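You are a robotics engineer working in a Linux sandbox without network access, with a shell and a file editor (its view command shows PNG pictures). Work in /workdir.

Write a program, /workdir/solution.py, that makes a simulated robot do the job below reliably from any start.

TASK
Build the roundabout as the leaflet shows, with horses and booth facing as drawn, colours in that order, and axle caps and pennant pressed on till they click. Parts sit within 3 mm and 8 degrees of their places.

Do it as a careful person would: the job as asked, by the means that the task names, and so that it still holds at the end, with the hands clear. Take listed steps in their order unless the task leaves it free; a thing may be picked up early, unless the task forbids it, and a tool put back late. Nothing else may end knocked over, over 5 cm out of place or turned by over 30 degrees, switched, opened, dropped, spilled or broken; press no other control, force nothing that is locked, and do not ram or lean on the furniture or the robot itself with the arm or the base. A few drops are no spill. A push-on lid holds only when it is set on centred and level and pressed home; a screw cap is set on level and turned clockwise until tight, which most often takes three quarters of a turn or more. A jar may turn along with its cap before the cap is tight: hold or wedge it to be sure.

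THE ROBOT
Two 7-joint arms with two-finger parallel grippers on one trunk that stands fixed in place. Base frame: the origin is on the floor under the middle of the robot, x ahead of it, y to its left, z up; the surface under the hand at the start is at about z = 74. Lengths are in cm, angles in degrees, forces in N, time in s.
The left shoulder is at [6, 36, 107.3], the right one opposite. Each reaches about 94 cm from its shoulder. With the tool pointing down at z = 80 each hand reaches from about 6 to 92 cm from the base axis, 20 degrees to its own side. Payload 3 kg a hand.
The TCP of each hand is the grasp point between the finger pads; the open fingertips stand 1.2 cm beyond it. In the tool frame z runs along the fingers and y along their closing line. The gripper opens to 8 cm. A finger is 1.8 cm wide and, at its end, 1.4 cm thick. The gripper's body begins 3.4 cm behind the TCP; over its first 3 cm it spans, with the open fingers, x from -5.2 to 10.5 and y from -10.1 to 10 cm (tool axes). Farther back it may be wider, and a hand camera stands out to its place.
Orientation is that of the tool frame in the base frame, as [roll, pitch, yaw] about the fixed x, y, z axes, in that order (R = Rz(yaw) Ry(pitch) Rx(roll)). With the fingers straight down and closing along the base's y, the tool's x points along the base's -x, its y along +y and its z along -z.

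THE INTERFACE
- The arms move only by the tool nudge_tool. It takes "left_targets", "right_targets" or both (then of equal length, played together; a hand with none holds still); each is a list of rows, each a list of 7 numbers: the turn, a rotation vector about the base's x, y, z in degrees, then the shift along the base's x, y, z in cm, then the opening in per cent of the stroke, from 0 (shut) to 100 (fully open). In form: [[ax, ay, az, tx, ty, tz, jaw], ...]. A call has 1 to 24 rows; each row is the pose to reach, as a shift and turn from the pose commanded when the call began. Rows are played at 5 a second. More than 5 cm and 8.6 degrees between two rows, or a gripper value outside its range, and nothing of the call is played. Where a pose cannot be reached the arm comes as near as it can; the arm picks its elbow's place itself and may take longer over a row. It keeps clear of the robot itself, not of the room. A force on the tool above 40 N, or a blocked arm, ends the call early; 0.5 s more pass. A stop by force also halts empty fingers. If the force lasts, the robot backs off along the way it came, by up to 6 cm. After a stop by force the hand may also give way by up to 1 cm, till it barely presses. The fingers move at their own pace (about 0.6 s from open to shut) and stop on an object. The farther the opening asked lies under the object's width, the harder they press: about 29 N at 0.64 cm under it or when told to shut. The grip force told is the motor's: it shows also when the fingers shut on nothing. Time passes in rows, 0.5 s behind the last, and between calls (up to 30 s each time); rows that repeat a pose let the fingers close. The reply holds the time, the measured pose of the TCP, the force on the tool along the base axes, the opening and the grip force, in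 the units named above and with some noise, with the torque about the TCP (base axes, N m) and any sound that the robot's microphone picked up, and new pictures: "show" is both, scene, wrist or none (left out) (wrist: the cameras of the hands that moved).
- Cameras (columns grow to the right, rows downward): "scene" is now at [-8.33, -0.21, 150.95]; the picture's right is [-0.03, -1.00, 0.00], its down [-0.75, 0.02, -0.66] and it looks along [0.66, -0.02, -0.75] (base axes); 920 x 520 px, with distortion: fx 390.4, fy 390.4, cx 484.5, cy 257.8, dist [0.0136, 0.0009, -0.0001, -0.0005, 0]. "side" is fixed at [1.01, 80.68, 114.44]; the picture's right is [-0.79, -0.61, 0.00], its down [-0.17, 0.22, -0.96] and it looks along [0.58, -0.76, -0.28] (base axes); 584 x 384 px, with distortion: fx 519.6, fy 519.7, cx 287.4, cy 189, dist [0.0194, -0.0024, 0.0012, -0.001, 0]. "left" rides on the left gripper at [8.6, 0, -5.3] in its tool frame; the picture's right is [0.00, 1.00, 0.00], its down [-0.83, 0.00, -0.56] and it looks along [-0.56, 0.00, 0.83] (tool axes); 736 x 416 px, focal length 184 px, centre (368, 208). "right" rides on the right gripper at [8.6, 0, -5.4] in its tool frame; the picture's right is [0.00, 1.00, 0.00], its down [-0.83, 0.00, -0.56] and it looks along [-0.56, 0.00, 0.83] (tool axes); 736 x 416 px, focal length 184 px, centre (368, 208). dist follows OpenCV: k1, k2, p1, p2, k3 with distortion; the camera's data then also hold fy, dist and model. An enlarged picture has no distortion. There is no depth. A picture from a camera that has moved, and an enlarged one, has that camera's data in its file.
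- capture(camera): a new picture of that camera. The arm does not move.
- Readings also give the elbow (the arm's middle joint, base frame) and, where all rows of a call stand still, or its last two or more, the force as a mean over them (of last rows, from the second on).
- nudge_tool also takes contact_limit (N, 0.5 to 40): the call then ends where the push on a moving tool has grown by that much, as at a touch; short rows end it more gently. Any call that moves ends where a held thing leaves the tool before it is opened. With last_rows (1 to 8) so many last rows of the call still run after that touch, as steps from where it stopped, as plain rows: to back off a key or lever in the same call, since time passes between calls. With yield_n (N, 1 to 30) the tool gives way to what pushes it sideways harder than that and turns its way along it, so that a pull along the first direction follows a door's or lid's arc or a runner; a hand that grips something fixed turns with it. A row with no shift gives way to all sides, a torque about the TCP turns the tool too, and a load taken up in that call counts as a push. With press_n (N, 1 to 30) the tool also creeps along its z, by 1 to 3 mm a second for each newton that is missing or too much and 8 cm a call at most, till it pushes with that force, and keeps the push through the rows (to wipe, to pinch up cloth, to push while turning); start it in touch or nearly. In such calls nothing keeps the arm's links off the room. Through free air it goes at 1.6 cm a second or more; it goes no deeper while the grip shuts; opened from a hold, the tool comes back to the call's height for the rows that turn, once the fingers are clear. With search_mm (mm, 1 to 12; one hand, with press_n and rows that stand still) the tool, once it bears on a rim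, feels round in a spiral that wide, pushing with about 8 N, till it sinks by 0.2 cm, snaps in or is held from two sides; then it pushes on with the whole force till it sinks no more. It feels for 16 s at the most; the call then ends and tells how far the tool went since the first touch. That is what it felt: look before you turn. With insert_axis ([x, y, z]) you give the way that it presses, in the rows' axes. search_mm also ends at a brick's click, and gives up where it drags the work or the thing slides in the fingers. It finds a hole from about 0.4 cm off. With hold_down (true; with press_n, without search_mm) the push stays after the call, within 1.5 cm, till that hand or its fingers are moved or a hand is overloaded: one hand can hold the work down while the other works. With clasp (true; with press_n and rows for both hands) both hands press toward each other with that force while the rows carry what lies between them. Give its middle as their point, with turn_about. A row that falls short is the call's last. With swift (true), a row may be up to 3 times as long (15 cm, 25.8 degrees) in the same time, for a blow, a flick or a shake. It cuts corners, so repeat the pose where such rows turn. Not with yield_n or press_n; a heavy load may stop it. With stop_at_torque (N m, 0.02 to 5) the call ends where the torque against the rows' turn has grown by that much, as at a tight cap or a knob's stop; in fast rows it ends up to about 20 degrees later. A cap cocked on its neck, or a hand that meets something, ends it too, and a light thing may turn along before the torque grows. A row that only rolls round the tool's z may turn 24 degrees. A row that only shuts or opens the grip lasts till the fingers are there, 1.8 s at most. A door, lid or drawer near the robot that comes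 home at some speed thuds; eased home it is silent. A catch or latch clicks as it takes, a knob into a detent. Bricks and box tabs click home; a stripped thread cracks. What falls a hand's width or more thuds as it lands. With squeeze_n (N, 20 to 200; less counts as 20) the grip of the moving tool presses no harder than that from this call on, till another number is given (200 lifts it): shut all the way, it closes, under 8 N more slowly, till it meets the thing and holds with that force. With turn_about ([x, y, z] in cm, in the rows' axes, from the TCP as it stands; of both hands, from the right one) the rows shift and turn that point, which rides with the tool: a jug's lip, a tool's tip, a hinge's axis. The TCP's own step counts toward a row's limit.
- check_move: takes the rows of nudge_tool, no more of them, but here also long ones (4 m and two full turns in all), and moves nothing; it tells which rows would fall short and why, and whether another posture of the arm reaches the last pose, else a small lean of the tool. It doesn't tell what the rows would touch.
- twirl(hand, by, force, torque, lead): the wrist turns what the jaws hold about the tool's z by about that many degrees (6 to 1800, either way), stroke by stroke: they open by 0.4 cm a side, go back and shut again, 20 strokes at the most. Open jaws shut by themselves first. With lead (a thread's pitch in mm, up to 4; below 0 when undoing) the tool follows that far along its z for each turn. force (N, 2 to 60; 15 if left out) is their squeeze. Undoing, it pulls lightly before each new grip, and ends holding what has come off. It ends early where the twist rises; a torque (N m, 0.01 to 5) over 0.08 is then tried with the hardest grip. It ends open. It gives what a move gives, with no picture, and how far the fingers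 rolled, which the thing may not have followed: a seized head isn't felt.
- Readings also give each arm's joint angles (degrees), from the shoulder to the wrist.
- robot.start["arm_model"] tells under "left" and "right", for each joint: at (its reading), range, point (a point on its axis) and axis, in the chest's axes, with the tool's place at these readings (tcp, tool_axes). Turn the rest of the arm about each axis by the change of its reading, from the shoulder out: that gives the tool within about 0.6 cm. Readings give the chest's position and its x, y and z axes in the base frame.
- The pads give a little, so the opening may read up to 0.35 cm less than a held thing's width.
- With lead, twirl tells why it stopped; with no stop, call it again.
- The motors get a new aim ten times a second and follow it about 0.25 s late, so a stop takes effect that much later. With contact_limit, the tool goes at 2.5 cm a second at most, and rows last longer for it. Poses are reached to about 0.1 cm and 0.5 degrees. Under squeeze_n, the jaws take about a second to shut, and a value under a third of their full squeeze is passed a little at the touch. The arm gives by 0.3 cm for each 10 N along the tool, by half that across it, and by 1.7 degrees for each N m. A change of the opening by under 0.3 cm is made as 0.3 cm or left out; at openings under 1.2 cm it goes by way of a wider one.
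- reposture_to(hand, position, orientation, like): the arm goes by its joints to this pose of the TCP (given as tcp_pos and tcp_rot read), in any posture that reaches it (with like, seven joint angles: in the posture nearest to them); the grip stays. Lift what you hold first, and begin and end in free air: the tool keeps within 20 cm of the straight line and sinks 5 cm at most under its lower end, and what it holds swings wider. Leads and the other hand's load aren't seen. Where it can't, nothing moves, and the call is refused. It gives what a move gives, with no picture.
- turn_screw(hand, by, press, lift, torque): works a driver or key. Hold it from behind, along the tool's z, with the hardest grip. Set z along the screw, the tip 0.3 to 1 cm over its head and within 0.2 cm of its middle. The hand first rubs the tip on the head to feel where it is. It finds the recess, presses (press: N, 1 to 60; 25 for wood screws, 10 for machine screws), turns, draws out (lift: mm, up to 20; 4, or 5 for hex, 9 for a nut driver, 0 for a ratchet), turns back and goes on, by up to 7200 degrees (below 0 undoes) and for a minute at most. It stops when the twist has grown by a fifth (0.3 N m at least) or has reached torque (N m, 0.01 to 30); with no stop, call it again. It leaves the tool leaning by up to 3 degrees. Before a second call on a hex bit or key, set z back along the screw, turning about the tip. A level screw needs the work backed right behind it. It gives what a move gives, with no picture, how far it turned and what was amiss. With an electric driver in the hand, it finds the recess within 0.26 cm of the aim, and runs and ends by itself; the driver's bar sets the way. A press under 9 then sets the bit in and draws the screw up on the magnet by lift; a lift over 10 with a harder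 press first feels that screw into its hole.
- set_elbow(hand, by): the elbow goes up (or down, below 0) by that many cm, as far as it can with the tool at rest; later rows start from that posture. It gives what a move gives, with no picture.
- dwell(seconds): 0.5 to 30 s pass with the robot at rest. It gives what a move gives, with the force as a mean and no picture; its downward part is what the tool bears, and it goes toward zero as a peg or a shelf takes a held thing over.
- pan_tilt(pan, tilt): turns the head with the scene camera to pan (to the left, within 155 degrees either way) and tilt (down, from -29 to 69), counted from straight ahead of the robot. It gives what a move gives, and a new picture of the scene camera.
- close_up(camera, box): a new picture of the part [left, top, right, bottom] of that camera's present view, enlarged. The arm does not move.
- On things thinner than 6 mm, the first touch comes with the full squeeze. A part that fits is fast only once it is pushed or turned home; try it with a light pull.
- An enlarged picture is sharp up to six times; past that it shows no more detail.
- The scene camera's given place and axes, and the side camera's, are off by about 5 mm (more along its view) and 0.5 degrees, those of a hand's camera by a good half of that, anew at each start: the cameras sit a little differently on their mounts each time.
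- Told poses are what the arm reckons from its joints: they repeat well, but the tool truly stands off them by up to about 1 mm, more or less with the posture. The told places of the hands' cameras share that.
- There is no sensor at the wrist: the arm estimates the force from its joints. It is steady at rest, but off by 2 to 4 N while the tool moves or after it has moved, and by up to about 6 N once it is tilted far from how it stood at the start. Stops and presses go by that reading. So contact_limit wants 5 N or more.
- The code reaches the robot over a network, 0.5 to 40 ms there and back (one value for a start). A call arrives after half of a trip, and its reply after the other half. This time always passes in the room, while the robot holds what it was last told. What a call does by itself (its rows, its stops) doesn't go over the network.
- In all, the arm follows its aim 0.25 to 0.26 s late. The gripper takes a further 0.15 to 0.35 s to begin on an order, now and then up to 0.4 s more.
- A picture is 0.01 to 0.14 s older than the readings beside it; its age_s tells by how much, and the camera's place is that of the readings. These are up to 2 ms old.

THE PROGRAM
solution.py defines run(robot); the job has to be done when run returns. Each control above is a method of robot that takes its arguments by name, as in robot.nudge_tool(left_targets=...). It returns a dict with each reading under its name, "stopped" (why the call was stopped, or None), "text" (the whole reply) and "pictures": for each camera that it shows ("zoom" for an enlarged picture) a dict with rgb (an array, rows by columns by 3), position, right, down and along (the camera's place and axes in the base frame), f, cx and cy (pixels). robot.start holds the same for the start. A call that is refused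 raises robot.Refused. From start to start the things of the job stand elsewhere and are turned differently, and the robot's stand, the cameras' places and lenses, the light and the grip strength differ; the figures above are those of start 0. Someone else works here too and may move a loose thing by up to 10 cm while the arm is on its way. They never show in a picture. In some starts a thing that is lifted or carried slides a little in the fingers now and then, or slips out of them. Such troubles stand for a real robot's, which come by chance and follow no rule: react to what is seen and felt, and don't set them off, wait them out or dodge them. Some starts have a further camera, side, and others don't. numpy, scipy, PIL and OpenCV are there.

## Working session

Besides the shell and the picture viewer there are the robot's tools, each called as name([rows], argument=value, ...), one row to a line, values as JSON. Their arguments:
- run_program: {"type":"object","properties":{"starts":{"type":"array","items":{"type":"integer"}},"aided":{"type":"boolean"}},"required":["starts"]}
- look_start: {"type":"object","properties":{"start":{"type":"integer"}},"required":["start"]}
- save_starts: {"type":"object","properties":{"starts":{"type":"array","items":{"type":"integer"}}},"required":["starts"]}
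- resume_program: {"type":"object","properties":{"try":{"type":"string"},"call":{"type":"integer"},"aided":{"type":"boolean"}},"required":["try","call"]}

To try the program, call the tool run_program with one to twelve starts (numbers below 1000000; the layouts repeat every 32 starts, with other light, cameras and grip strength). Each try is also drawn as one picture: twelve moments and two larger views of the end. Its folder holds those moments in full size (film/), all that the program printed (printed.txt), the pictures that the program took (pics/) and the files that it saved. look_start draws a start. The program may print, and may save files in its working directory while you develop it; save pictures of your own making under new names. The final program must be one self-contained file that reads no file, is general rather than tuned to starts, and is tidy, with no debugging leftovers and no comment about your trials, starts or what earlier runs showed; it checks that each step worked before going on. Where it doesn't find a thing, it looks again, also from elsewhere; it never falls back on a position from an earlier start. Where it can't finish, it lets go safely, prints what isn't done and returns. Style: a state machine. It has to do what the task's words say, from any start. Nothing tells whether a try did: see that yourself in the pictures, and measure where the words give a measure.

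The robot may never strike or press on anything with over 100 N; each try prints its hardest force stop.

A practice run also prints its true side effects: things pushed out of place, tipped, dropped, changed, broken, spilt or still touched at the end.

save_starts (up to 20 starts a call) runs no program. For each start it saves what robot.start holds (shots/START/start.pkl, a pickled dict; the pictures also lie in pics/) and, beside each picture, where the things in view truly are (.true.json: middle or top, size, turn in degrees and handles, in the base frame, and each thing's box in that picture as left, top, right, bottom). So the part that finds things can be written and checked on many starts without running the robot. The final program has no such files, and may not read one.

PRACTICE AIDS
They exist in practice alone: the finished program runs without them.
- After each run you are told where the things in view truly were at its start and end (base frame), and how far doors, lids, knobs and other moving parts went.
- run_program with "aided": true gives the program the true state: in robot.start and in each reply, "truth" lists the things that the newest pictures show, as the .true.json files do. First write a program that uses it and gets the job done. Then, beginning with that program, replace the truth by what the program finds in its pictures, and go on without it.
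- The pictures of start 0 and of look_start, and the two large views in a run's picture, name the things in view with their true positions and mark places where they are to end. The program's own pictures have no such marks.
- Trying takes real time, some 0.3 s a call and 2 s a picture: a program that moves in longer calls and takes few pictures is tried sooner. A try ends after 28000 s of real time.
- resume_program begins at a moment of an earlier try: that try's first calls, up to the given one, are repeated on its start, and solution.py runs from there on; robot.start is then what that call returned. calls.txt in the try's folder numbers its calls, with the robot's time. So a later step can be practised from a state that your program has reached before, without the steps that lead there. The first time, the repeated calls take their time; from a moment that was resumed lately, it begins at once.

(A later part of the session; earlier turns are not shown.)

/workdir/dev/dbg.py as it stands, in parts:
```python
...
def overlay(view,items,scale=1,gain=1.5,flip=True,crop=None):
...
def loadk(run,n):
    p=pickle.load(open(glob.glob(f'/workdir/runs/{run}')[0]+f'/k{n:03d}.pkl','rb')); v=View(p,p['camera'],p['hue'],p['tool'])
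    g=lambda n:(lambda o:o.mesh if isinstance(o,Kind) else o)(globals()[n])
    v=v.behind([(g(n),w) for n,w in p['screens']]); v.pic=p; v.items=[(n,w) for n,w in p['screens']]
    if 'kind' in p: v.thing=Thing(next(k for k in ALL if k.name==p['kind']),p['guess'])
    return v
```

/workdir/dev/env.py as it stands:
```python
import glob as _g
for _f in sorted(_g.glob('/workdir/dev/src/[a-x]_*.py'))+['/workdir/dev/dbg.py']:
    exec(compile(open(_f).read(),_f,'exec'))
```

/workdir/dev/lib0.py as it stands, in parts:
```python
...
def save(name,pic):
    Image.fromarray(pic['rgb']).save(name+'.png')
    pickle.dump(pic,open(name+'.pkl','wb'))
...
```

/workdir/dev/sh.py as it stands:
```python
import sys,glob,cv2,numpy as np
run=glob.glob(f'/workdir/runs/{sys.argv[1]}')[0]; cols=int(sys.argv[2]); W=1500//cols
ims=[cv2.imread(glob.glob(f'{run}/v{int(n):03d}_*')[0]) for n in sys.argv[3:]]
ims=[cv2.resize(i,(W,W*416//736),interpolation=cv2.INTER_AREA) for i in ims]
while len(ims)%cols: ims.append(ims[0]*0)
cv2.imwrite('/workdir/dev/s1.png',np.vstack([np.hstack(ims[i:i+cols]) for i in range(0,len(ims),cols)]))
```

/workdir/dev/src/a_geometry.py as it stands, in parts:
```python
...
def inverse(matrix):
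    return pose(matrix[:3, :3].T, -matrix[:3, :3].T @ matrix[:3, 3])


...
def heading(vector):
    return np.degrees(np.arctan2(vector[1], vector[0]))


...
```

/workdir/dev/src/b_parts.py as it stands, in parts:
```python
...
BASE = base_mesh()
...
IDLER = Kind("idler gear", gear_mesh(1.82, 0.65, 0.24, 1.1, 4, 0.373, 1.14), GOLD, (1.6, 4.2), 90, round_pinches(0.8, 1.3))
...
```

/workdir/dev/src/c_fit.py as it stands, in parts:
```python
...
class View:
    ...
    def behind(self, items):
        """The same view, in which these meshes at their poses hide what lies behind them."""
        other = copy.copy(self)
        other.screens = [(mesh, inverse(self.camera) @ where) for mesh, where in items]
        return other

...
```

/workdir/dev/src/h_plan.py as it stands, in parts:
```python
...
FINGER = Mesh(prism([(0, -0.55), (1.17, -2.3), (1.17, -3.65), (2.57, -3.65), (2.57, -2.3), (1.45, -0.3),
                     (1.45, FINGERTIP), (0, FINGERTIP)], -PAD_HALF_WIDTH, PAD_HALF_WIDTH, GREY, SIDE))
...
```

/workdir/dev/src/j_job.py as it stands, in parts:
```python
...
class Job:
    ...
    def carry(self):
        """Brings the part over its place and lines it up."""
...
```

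```bash
cd /workdir/runs/015_start3; cut -c1-200 log.txt | tail -n +12 | head -70; ls *.jpg | tr '\n' ' '
```

```text
   #4 relocate pay booth 0.91 moved [-0.09  0.04 -0.    0.    0.    0.09] at [ 64.54 -11.52  73.99] yaw -164.1 tilt 0.0
[55] approach->GRASP pay booth right seat c-2.0 w2.0 pick [ 64.49 -11.54  76.31] y16 l-10 place [69.08 -0.45 78.31] y90 l-10 (0.5s)
[59] grasp->CARRY open 1.97 F [-0.5  1.3  0. ] off  (0.0s)
   #5 refit pay booth 0.89 moved [-0.04 -0.05 -0.01  0.1  -0.53  0.16] at [ 64.47 -11.52  77.86] yaw -163.9 tilt 0.3
   #6 refit pay booth 0.85 moved [ 0.02 -0.05  0.04  0.21 -0.06 -0.33] at [69.07 -0.41 77.41] yaw -90.3 tilt 0.3
   #7 seat [ 0.02  0.   -0.    0.    0.   -0.07] 0.86
[66] lower->RELEASE open 1.97 F [ 0.2  0.6 -0.7] off [-0.02  0.    0.09] (0.0s)
   #8 relocate pay booth 0.89 moved [   0.01    0.     -0.     -0.      0.   -179.85] at [69.08 -0.4  76.  ] yaw 90.3 tilt 0.1
[71] choose->APPROACH thrust collar right seat c6.5 w1.8 pick [ 44.75 -11.06  75.62] y45 l-46 place [64.46  7.9  79.08] y180 l-46 (0.4s)
   #9 relocate thrust collar 0.86 moved [-0.09 -0.06  0.    0.    0.    0.28] at [ 44.48 -11.3   74.  ] yaw 0.2 tilt 0.0
[75] approach->GRASP thrust collar right seat c4.5 w1.8 pick [ 44.66 -11.12  75.62] y45 l-46 place [64.46  7.9  79.08] y180 l-46 (0.6s)
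[79] grasp->CARRY open 1.68 F [0.3 1.1 1.2] off  (0.0s)
   #10 refit thrust collar 0.87 moved [ 0.   -0.04  0.08  0.46 -0.25 -0.  ] at [ 44.51 -11.29  76.04] yaw 0.4 tilt 0.6
   #11 refit thrust collar 0.83 moved [-0.02 -0.01  0.11 -0.16  0.62 -0.  ] at [64.67  7.84 89.52] yaw 135.0 tilt 0.2
   #12 seat [-0.03  0.02 -0.    0.    0.   -0.04] 0.92
[88] lower->RELEASE open 1.68 F [-0.3  1.3 -0.4] off [0.07 0.01 0.02] (0.0s)
   #13 relocate thrust collar 0.90 moved [-0.08 -0.03 -0.    0.    0.   -0.01] at [64.67  7.9  76.  ] yaw 135.0 tilt 0.1
[96] choose->APPROACH large gear left seat c2.0 w1.8 pick [54.54 22.27 76.1 ] y111 l-46 place [64.8   8.13 79.02] y60 l-46 (1.0s)
   #14 relocate large gear 0.83 moved [-0.03  0.07  0.    0.    0.    0.1 ] at [54.6  22.12 74.  ] yaw 20.7 tilt 0.0
[100] approach->GRASP large gear left seat c-0.0 w1.8 pick [54.52 22.34 76.1 ] y111 l-46 place [64.8   8.13 79.02] y60 l-46 (1.1s)
[104] grasp->CARRY open 1.74 F [0.7 0.6 0. ] off  (0.0s)
   #15 refit large gear 0.78 moved [-0.08 -0.03 -0.05 -0.07  0.16  0.26] at [54.53 22.08 75.92] yaw 21.0 tilt 0.2
   #16 refit large gear 0.73 moved [ 0.05 -0.02 -0.01  0.24  0.07  0.09] at [64.53  7.84 89.53] yaw -30.2 tilt 0.1
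   #17 seat [-0.01  0.   -0.    0.    0.    0.06] 0.85
   call 111: stopped in row 8 (left hand): the force on the tool changed by as much {} [([64.68, 8.09, 90.72], [4.4, -0.4, -0.5])]
[112] lower->CARRY open 1.74 F [ 0.2 -0.4  0.3] off [-0.13 -0.02 12.59] (0.0s)
   #18 refit large gear 0.72 moved [ 0.06 -0.03 -0.02  0.32  0.09  0.23] at [64.37  7.85 89.51] yaw -30.1 tilt 0.3
   #19 refit large gear 0.73 moved [ 0.07 -0.03 -0.02  0.26  0.05  0.21] at [64.47  7.84 89.53] yaw -30.0 tilt 0.3
   #20 seat [ 0.02 -0.   -0.    0.    0.    0.04] 0.86
   call 120: stopped in row 8 (left hand): the force on the tool changed by as much {} [([64.7, 8.09, 90.73], [4.4, -0.3, 0.3])]
[121] lower->CARRY open 1.74 F [ 0.3 -0.5  0.2] off [-0.1  -0.06 12.65] (0.0s)
   #21 refit large gear 0.72 moved [ 0.04 -0.04 -0.04  0.25  0.05  0.16] at [64.41  7.79 89.54] yaw -30.5 tilt 0.1
   #22 refit large gear 0.72 moved [ 0.04 -0.03 -0.01  0.25  0.1   0.16] at [64.46  7.86 89.48] yaw -30.0 tilt 0.1
   #23 seat [-0.   -0.02 -0.    0.    0.    0.  ] 0.87
[131] lower->RELEASE open 1.74 F [3.3 1.  2. ] off [ 0.09  0.03 -0.02] (0.0s)
   #24 relocate large gear 0.73 moved [-0.13 -0.03  0.    0.   -0.   -0.25] at [64.65  7.91 76.8 ] yaw -30.2 tilt 0.1
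[136] choose->APPROACH idler gear left seat c1.1 w1.3 pick [53.04  1.64 75.6 ] y-59 l0 place [64.69  2.41 78.4 ] y-75 l0 (0.4s)
   #25 relocate idler gear 0.21 moved [ 1.65 -0.55 -0.    0.    0.   -0.97] at [54.68  1.09 74.  ] yaw 15.3 tilt 0.0
[139] approach->SEARCH  (0.2s)
   #26 detect 1/1 [('idler gear', 0.87, [44.4, 3.5], 0)]
[149] search->CHOOSE  (1.4s)
[150] choose->APPROACH idler gear left seat c1.1 w1.3 pick [44.39  3.47 75.6 ] y-61 l0 place [64.69  2.41 78.4 ] y-75 l0 (0.4s)
   #27 relocate idler gear 0.81 moved [-0.13  0.03  0.    0.    0.   -2.54] at [44.26  3.49 74.  ] yaw 11.6 tilt 0.0
[154] approach->GRASP idler gear left seat c-0.9 w1.3 pick [44.26  3.49 75.6 ] y-63 l0 place [64.69  2.41 78.4 ] y-75 l0 (0.7s)
[158] grasp->CARRY open 1.2 F [0.  0.9 0.3] off  (0.0s)
   #28 refit idler gear 0.71 moved [-0.1  -0.07 -0.01 -1.2  -0.77  0.6 ] at [44.21  3.44 76.  ] yaw 12.7 tilt 1.3
   #29 refit idler gear 0.77 moved [-0.12 -0.02 -0.02 -0.1   0.03  1.11] at [64.86  2.34 79.31] yaw 0.5 tilt 1.1
   #30 seat [-0.05  0.05 -0.    0.    0.   -0.06] 0.87
   #31 refit idler gear 0.77 moved [-0.09 -0.01 -0.02 -0.14  0.03  1.25] at [64.84  2.33 79.36] yaw 0.1 tilt 0.1
   #32 seat [ 0.01 -0.    0.    0.    0.    0.03] 0.87
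   call 168: stopped in row 7 (left hand): the force on the tool changed by as much {} [([64.88, 2.24, 80.39], [0.0, -0.7, 1.6])]
[169] lower->CARRY open 1.2 F [1.3 0.3 0. ] off [0.01 0.03 2.51] (0.0s)
   #33 refit idler gear 0.76 moved [-0.11 -0.01 -0.03 -0.05  0.    1.28] at [64.82  2.35 79.31] yaw 0.1 tilt 0.2
   #34 refit idler gear 0.77 moved [-0.09 -0.01 -0.03 -0.01 -0.    1.21] at [64.8   2.33 79.31] yaw -0.5 tilt 0.2
   #35 seat [ 0.04 -0.01 -0.    0.    0.    0.05] 0.86
   call 177: stopped in row 7 (left hand): the force on the tool changed by as much {} [([64.94, 2.19, 80.38], [-0.5, 0.6, 0.6])]
[178] lower->CARRY open 1.2 F [ 0.5  0.1 -1. ] off [0.02 0.   2.5 ] (0.0s)
   #36 refit idler gear 0.73 moved [-0.08 -0.04 -0.02 -0.02 -1.39 -0.21] at [64.9   2.26 79.3 ] yaw -1.5 tilt 1.5
   #37 refit idler gear 0.78 moved [-0.09 -0.03  0.01 -0.07 -0.23  1.39] at [64.77  2.35 79.28] yaw 1.5 tilt 1.3
   #38 seat [-0.   -0.02  0.    0.    0.   -0.03] 0.85
   #39 refit idler gear 0.77 moved [-0.11 -0.02 -0.   -0.01  0.12  1.15] at [64.89  2.29 79.32] yaw -0.2 tilt 0.6
   #40 seat [-0.02  0.02 -0.    0.    0.   -0.01] 0.87
   call 189: stopped in row 7 (left hand): the force on the tool changed by as much {} [([64.88, 2.2, 80.38], [-0.5, 0.3, 1.3])]
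[190] lower->CARRY open 1.2 F [ 0.3  0.2 -0.1] off [-0.01 -0.01  2.5 ] (0.0s)
   #41 refit idler gear 0.77 moved [-0.09 -0.04  0.01 -0.07  0.05  1.17] at [64.84  2.26 79.34] yaw 0.3 tilt 0.1
   #42 refit idler gear 0.77 moved [-0.1  -0.04 -0.    0.05 -0.41  0.21] at [64.83  2.35 79.29] yaw -1.1 tilt 0.6
   #43 seat [ 0.01 -0.01  0.    0.    0.   -0.02] 0.87
   #44 refit idler gear 0.76 moved [-0.1  -0.04  0.01 -0.09 -0.56  0.43] at [64.84  2.3  79.34] yaw 0.1 tilt 0.5
   #45 seat [ 0.   -0.01  0.    0.    0.    0.04] 0.86
   call 201: stopped in row 6 (left hand): the force on the tool changed by as much {} [([64.9, 2.24, 80.39], [0.6, -0.2, 0.2])]
v001_detect.jpg v002_relocate.jpg v003_relocate.jpg v004_relocate.jpg v005_refit.jpg v006_refit.jpg v007_seat.jpg v008_relocate.jpg v009_relocate.jpg v010_refit.jpg v011_refit.jpg v012_seat.jpg v013_relocate.jpg v014_relocate.jpg v015_refit.jpg v016_refit.jpg v017_seat.jpg v018_refit.jpg v019_refit.jpg v020_seat.jpg v021_refit.jpg v022_refit.jpg v023_seat.jpg v024_relocate.jpg v025_relocate.jpg v026_detect.jpg v027_relocate.jpg v028_refit.jpg v029_refit.jpg v030_seat.jpg v031_refit.jpg v032_seat.jpg v033_refit.jpg v034_refit.jpg v035_seat.jpg v036_refit.jpg v037_refit.jpg v038_seat.jpg v039_refit.jpg v040_seat.jpg v041_refit.jpg v042_refit.jpg v043_seat.jpg v044_refit.jpg v045_seat.jpg 
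```

```bash
cd /workdir/runs/015_start3; python /workdir/dev/sh.py 015_start3 2 16 24 27 28 31 32
```

```text
(no output)
```

View /workdir/dev/s1.png

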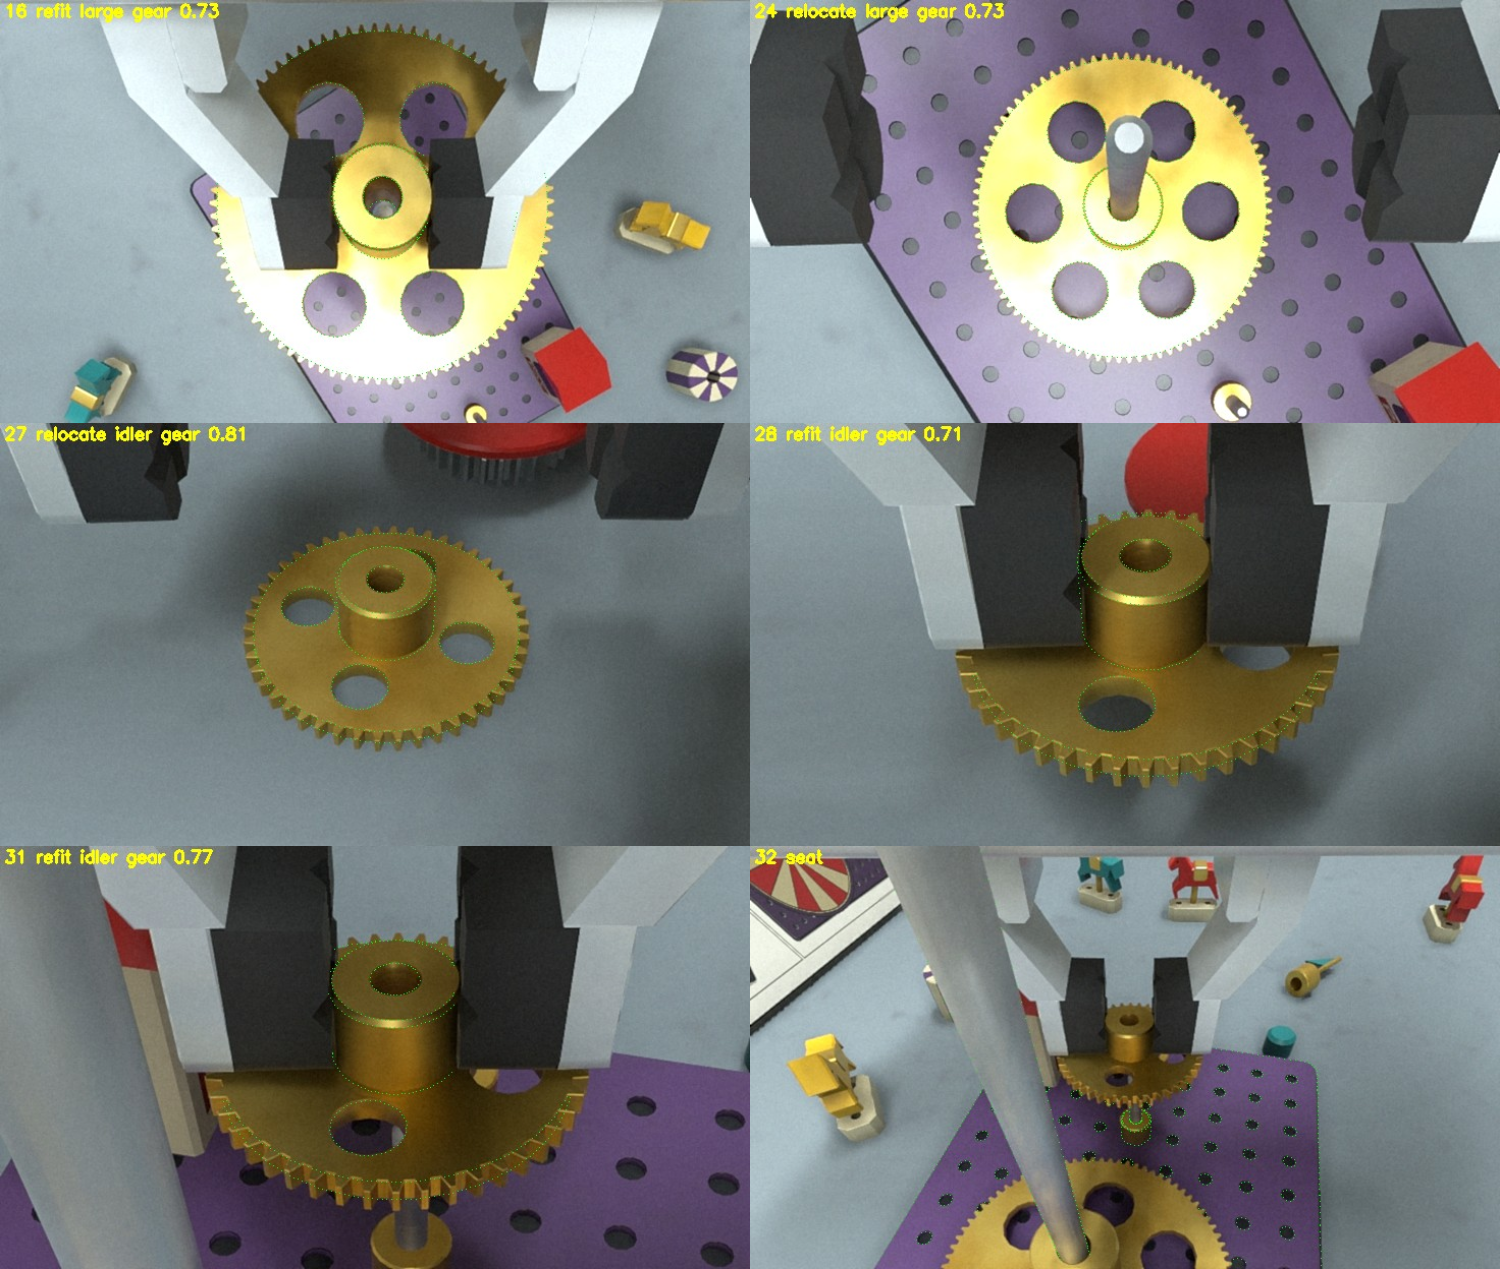

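```bash
cd /workdir/dev; cat > t21.py <<'EOF'
from env import *
a=loadk('015_start3',31); b=loadk('015_start3',32)
B=b.pic['found']; I=a.pic['found']; print(B[:3,3],heading(B[:,0]),carry(B,(5.5,0,0)),I[:3,3],a.tool[:3,3]); print(inverse(a.tool)@I); print(inverse(a.tool)@a.camera)
im=overlay(a.behind([]),[(IDLER.mesh,I),(BASE,B)]+[(FINGER,w) for n,w in a.items if n=='FINGER'],2,1.6)
Image.fromarray(im).save('s1.png')
EOF
python t21.py
```

```text
[64.65   7.959 76.   ] -90.07204784760805 [64.643  2.459 76.   ] [64.843  2.33  79.362] [65.057  2.185 80.973]
[[-0.235  0.972  0.002  0.189]
 [ 0.972  0.235  0.005 -0.186]
 [ 0.005  0.003 -1.     1.61 ]
 [ 0.     0.     0.     1.   ]]
[[-0.006 -0.828 -0.561  8.785]
 [ 1.    -0.005 -0.002 -0.252]
 [-0.001 -0.561  0.828 -5.944]
 [ 0.     0.     0.     1.   ]]
```

View /workdir/dev/s1.png

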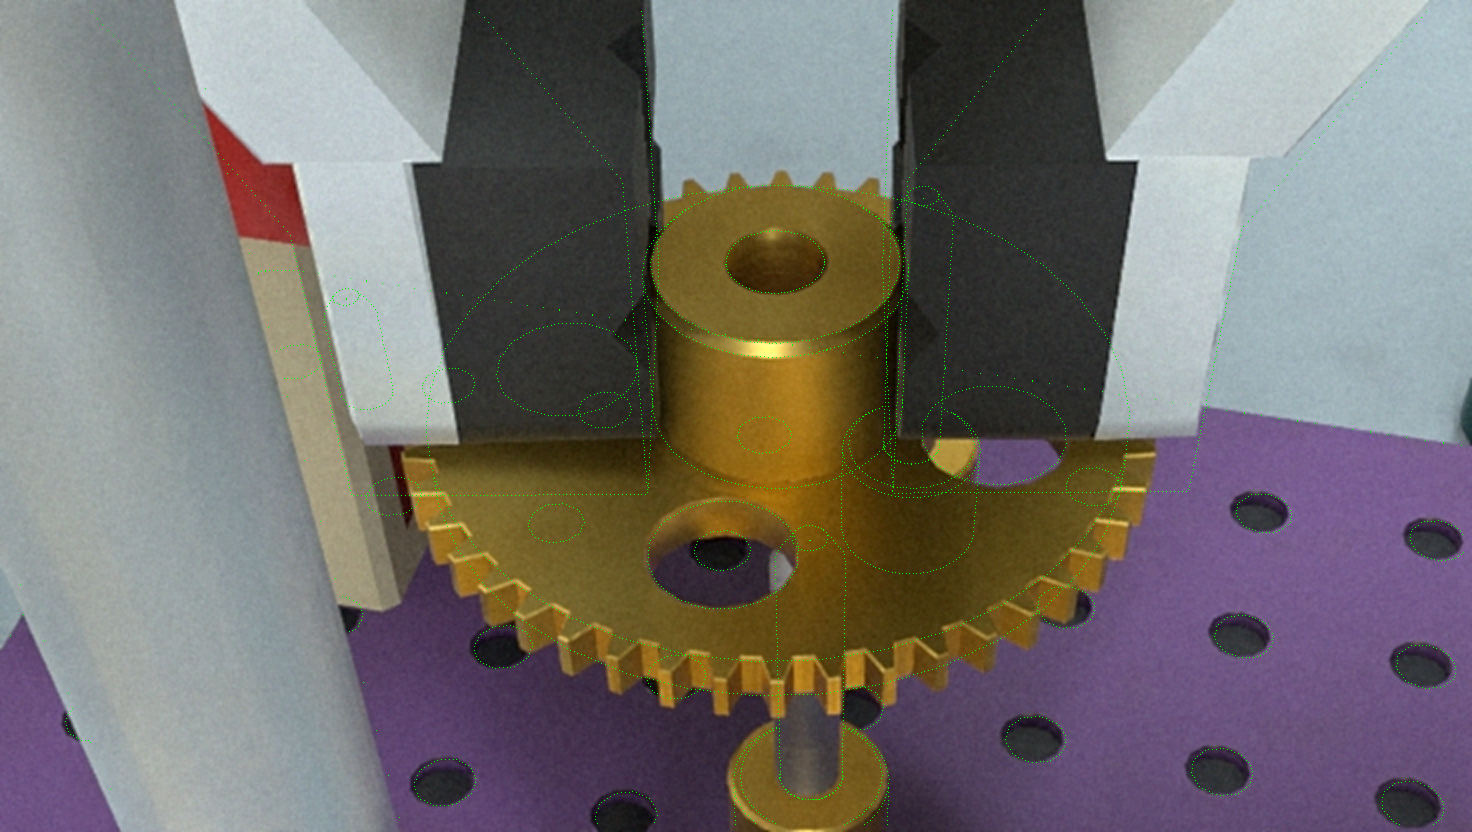

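```bash
cd /workdir/dev && wc -l *.py && cat a_geometry.py b_parts.py
```

```text
   41 dbg.py
   24 dims.py
    3 env.py
   22 kin0.py
   49 lib0.py
   11 mont.py
    6 sh.py
   13 sheet.py
    9 t1.py
   16 t10.py
   13 t11.py
    6 t12.py
   19 t13.py
   18 t14.py
   12 t15.py
    7 t16.py
    9 t17.py
   30 t18.py
   10 t19.py
   33 t2.py
   10 t20.py
    5 t21.py
   36 t3.py
   11 t4.py
   46 t5.py
   29 t6.py
   10 t7.py
   42 t8.py
   20 t9.py
    4 v1.py
   10 x_check.py
   25 x_collect.py
   71 x_dev.py
   20 x_follow.py
   24 x_probe.py
  714 totalcat: a_geometry.py: No such file or directory
cat: b_parts.py: No such file or directory
```

```bash
cd /workdir/dev && cat c_fit.py d_scene.py
```

```text
cat: c_fit.py: No such file or directory
cat: d_scene.py: No such file or directory
```

```bash
cd /workdir/dev && cat e_find.py f_arm.py g_relief.py
```

```text
cat: e_find.py: No such file or directory
cat: f_arm.py: No such file or directory
cat: g_relief.py: No such file or directory
```

```bash
cd /workdir/dev && cat h_plan.py
```

```text
cat: h_plan.py: No such file or directory
```

```bash
cd /workdir/dev && cat j_job.py x_dev.py; cat build.sh env.py dbg.py sh.py
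```

```text
# ---- development only ----
import pickle,time,traceback
np.set_printoptions(precision=2,suppress=True,linewidth=200)
_log=open('log.txt','w'); _n=[0]; _calls=[0]; _job=[None]
def LOG(*a): print(*a,file=_log,flush=True)
def _ov(view,items,name,text=''):
    im=np.clip(view.rgb.astype(np.float32)*1.3,0,255).astype(np.uint8)
    for mesh,T in items:
        for p in contour(mesh,inverse(view.camera)@T,view,5).pixels:
            x,y=int(round(p[0])),int(round(p[1])); im[y:y+1,x:x+1]=(0,255,0)
    im=np.ascontiguousarray(im[::-1,::-1]) if view.tool is not None else im
    _n[0]+=1; cv2.putText(im,f'{_n[0]} {name} {text}',(4,16),0,.55,(255,255,0),2)
    cv2.imwrite(f'v{_n[0]:03d}_{name}.jpg',im[...,::-1],[1,90]); return _n[0]
def _keep(view,name,**k):
    names={id(v):n for n,v in globals().items() if isinstance(v,Mesh)}; names.update({id(v.mesh):n for n,v in globals().items() if isinstance(v,Kind)})
    pickle.dump(dict(rgb=view.rgb,f=view.focal,cx=view.centre[0]+.5,cy=view.centre[1]+.5,camera=view.camera,tool=view.tool,hue=view.table_hue,screens=[(names[id(m)],view.camera@w) for m,w in view.screens],**k),open(name+'.pkl','wb'))
def _wrapfit(name):
    f=globals()[name]
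    def g(thing,view,*a,**k):
        r=f(thing,view,*a,**k); n=_ov(view,[r.item],name,f'{thing.kind.name} {r.score:.2f}'); _keep(view,f'k{n:03d}',kind=thing.kind.name,guess=thing.pose,found=r.pose)
        LOG(f'   #{n} {name} {thing.kind.name} {r.score:.2f} moved',difference(thing.pose,r.pose),'at',r.pose[:3,3],f'yaw {heading(r.pose[:,0]):.1f} tilt {tilt(r.pose):.1f}'); return r
    globals()[name]=g
for _f in('relocate','refit'): _wrapfit(_f)
_detect=detect
def detect(view,wanted,level,known):
    r=_detect(view,wanted,level,known); n=_ov(view,[t.item for t in r],'detect'); _keep(view,f'k{n:03d}')
    LOG(f'   #{n} detect {len(r)}/{len(wanted)}',[(t.kind.name,round(float(t.score),2),t.middle[:2].round(1).tolist(),round(tilt(t.pose))) for t in r if t.score<.75 or len(wanted)<9]); return r
_ms=Job.measure_seat
def _ms2(self):
    global refine
    f=refine
    def g(mesh,guess,views,*a,**k):
        r=f(mesh,guess,views,*a,**k); n=_ov(views[0],[(mesh,r)],'seat'); _keep(views[0],f'k{n:03d}',guess=guess,found=r); LOG(f'   #{n} seat',difference(guess,r),f'{support(mesh,r,views[0]):.2f}'); return r
    refine=g
    try: return _ms(self)
    finally: refine=f
Job.measure_seat=_ms2
def _wrapstate(name):
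    f=getattr(Job,name)
    def g(self):
        _job[0]=self; t=time.process_time(); r=f(self); p=self.plan; x=''
        if p and name in('choose','approach') and r in(State.APPROACH,State.GRASP): x=f'{p.thing.kind.name} {p.arm.side} {"seat" if p.seated else "table"} c{p.cost:.1f} w{p.width} pick {p.pick[:3,3]} y{wrapped(hand_yaw(p.pick)):.0f} l{lean_of(p.pick):.0f} place {p.place[:3,3]} y{wrapped(hand_yaw(p.place)):.0f} l{lean_of(p.place):.0f}'
        if name in('carry','release','check') and r in(State.LOWER,State.CHECK,State.CHOOSE): return r
        if p and name in('grasp','lower','press'): x=f'open {p.arm.opening} F {p.arm.force} off {difference(p.place,p.arm.tool)[:3] if name!="grasp" else ""}'
        if name=='rehearse': x=[t.kind.name for t in self.errands]
        LOG(f'[{_calls[0]}] {name}->{r.name}',x,f'({time.process_time()-t:.1f}s)'); return r
    setattr(Job,name,g)
for _s in State:
    if _s is not State.DONE: _wrapstate(_s.name.lower())
class _Spy:
    def __init__(s,r): s.r=r; s.start=r.start; s.Refused=r.Refused; s.keys=set(r.start); s.wall=99
    def __getattr__(s,n):
        def f(**k):
            _calls[0]+=1; r=getattr(s.r,n)(**k)
            if n=='check_move' and 'every row' not in r['text']: LOG('   check:',r['text'][:150])
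            if n!='check_move':
                new={a:b for a,b in r.items() if a not in s.keys and a not in('pictures','truth','text','stopped') and not any(w in a for w in('joints allow','mean force','stopped in'))}
                if r['stopped'] or new and n=='nudge_tool': LOG(f'   call {_calls[0]}:',(r['stopped'] or '')[:70],new,[(r[a+'_tcp_pos'],r[a+'_force']) for a in('left','right') if a+'_targets' in k])
            j=_job[0]
            if j and j.site and 'right_elbow' in r:
                w=MAP_CORNER[1]+CELL*np.argmax(j.site.clutter[400]<200); s.wall=min(s.wall,r['right_elbow'][1]-w)
            if 'truth' in r: s.truth=r['truth']
            return r
        return f
def run(robot):
    spy=_Spy(robot)
    try: Job(spy).run()
    except Exception: LOG(traceback.format_exc()); raise
    finally: LOG('elbow-wall',spy.wall,'cpu',time.process_time())
#!/bin/bash
# usage: build.sh [extra files...]
cd /workdir/dev; cat src/[a-x]_*.py "$@" > ../solution.py
import glob as _g
for _f in sorted(_g.glob('/workdir/dev/src/[a-x]_*.py'))+['/workdir/dev/dbg.py']:
    exec(compile(open(_f).read(),_f,'exec'))
import pickle,glob,os,sys,time,json
from PIL import Image
np.set_printoptions(precision=3,suppress=True,linewidth=170)
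def overlay(view,items,scale=1,gain=1.5,flip=True,crop=None):
    im=np.clip(view.rgb.astype(np.float32)*gain,0,255).astype(np.uint8)
    im=cv2.resize(im,None,fx=scale,fy=scale,interpolation=cv2.INTER_CUBIC)
    for mesh,T in items:
        l=contour(mesh,inverse(view.camera)@T,view,4/scale)
        for p in (l.pixels+.5)*scale-.5:
            x,y=int(round(p[0])),int(round(p[1]))
            im[y:y+1,x:x+1]=(0,255,0)
    if crop is not None:
        im=im[:,max(0,im.shape[1]//2-crop*scale//2):im.shape[1]//2+crop*scale//2]
    return np.ascontiguousarray(im[::-1,::-1] if flip else im)
def sheet(ims,cols,path):
    H=max(i.shape[0] for i in ims);W=max(i.shape[1] for i in ims)
    ims=[np.pad(i,((0,H-i.shape[0]),(0,W-i.shape[1]),(0,0))) for i in ims]
    while len(ims)%cols: ims.append(ims[0]*0)
    Image.fromarray(np.vstack([np.hstack(ims[i:i+cols]) for i in range(0,len(ims),cols)])).save(path)
def label(im,t):
    cv2.putText(im,t,(4,14),0,.45,(255,255,0),1); return im
def loadv(path,mount=None,shade=None):
    p=pickle.load(open(path,'rb'))
    cam=p['camera'] if mount is None else p['tool']@mount
    v=View(p,cam,shade,p['tool']); v.pic=p
    if shade is None: v.table_hue=v.commonest_hue()
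    return v
NAMES={'idler gear':IDLER,'red crank wheel':CRANK,'roundabout deck':DECK,'purple striped drum':PURPLE_DRUM,'red striped drum':RED_DRUM,'striped canopy':CANOPY,'thrust collar':COLLAR,'large gear':GEAR,'pay booth':BOOTH,'red horse':RED_HORSE,'teal horse':TEAL_HORSE,'yellow horse':YELLOW_HORSE,'axle cap':CAP}
ALL=[BOOTH,COLLAR,GEAR,IDLER,CRANK,CAP,CAP,DECK,RED_HORSE,RED_HORSE,TEAL_HORSE,TEAL_HORSE,YELLOW_HORSE,YELLOW_HORSE,PURPLE_DRUM,RED_DRUM,CANOPY,PENNANT]
def truth(s):
    out={}
    for f in glob.glob(f'/workdir/shots/{s%32}/**/*.true.json',recursive=True):
        d=json.load(open(f))
        for t in (d if isinstance(d,list) else d.get('things',d)): out[t['name'],tuple(t['centre'])]=t
    return list(out.values())
def loadk(run,n):
    p=pickle.load(open(glob.glob(f'/workdir/runs/{run}')[0]+f'/k{n:03d}.pkl','rb')); v=View(p,p['camera'],p['hue'],p['tool'])
    g=lambda n:(lambda o:o.mesh if isinstance(o,Kind) else o)(globals()[n])
    v=v.behind([(g(n),w) for n,w in p['screens']]); v.pic=p; v.items=[(n,w) for n,w in p['screens']]
    if 'kind' in p: v.thing=Thing(next(k for k in ALL if k.name==p['kind']),p['guess'])
    return v
import sys,glob,cv2,numpy as np
run=glob.glob(f'/workdir/runs/{sys.argv[1]}')[0]; cols=int(sys.argv[2]); W=1500//cols
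ims=[cv2.imread(glob.glob(f'{run}/v{int(n):03d}_*')[0]) for n in sys.argv[3:]]
ims=[cv2.resize(i,(W,W*416//736),interpolation=cv2.INTER_AREA) for i in ims]
while len(ims)%cols: ims.append(ims[0]*0)
cv2.imwrite('/workdir/dev/s1.png',np.vstack([np.hstack(ims[i:i+cols]) for i in range(0,len(ims),cols)]))cat: j_job.py: No such file or directory
```

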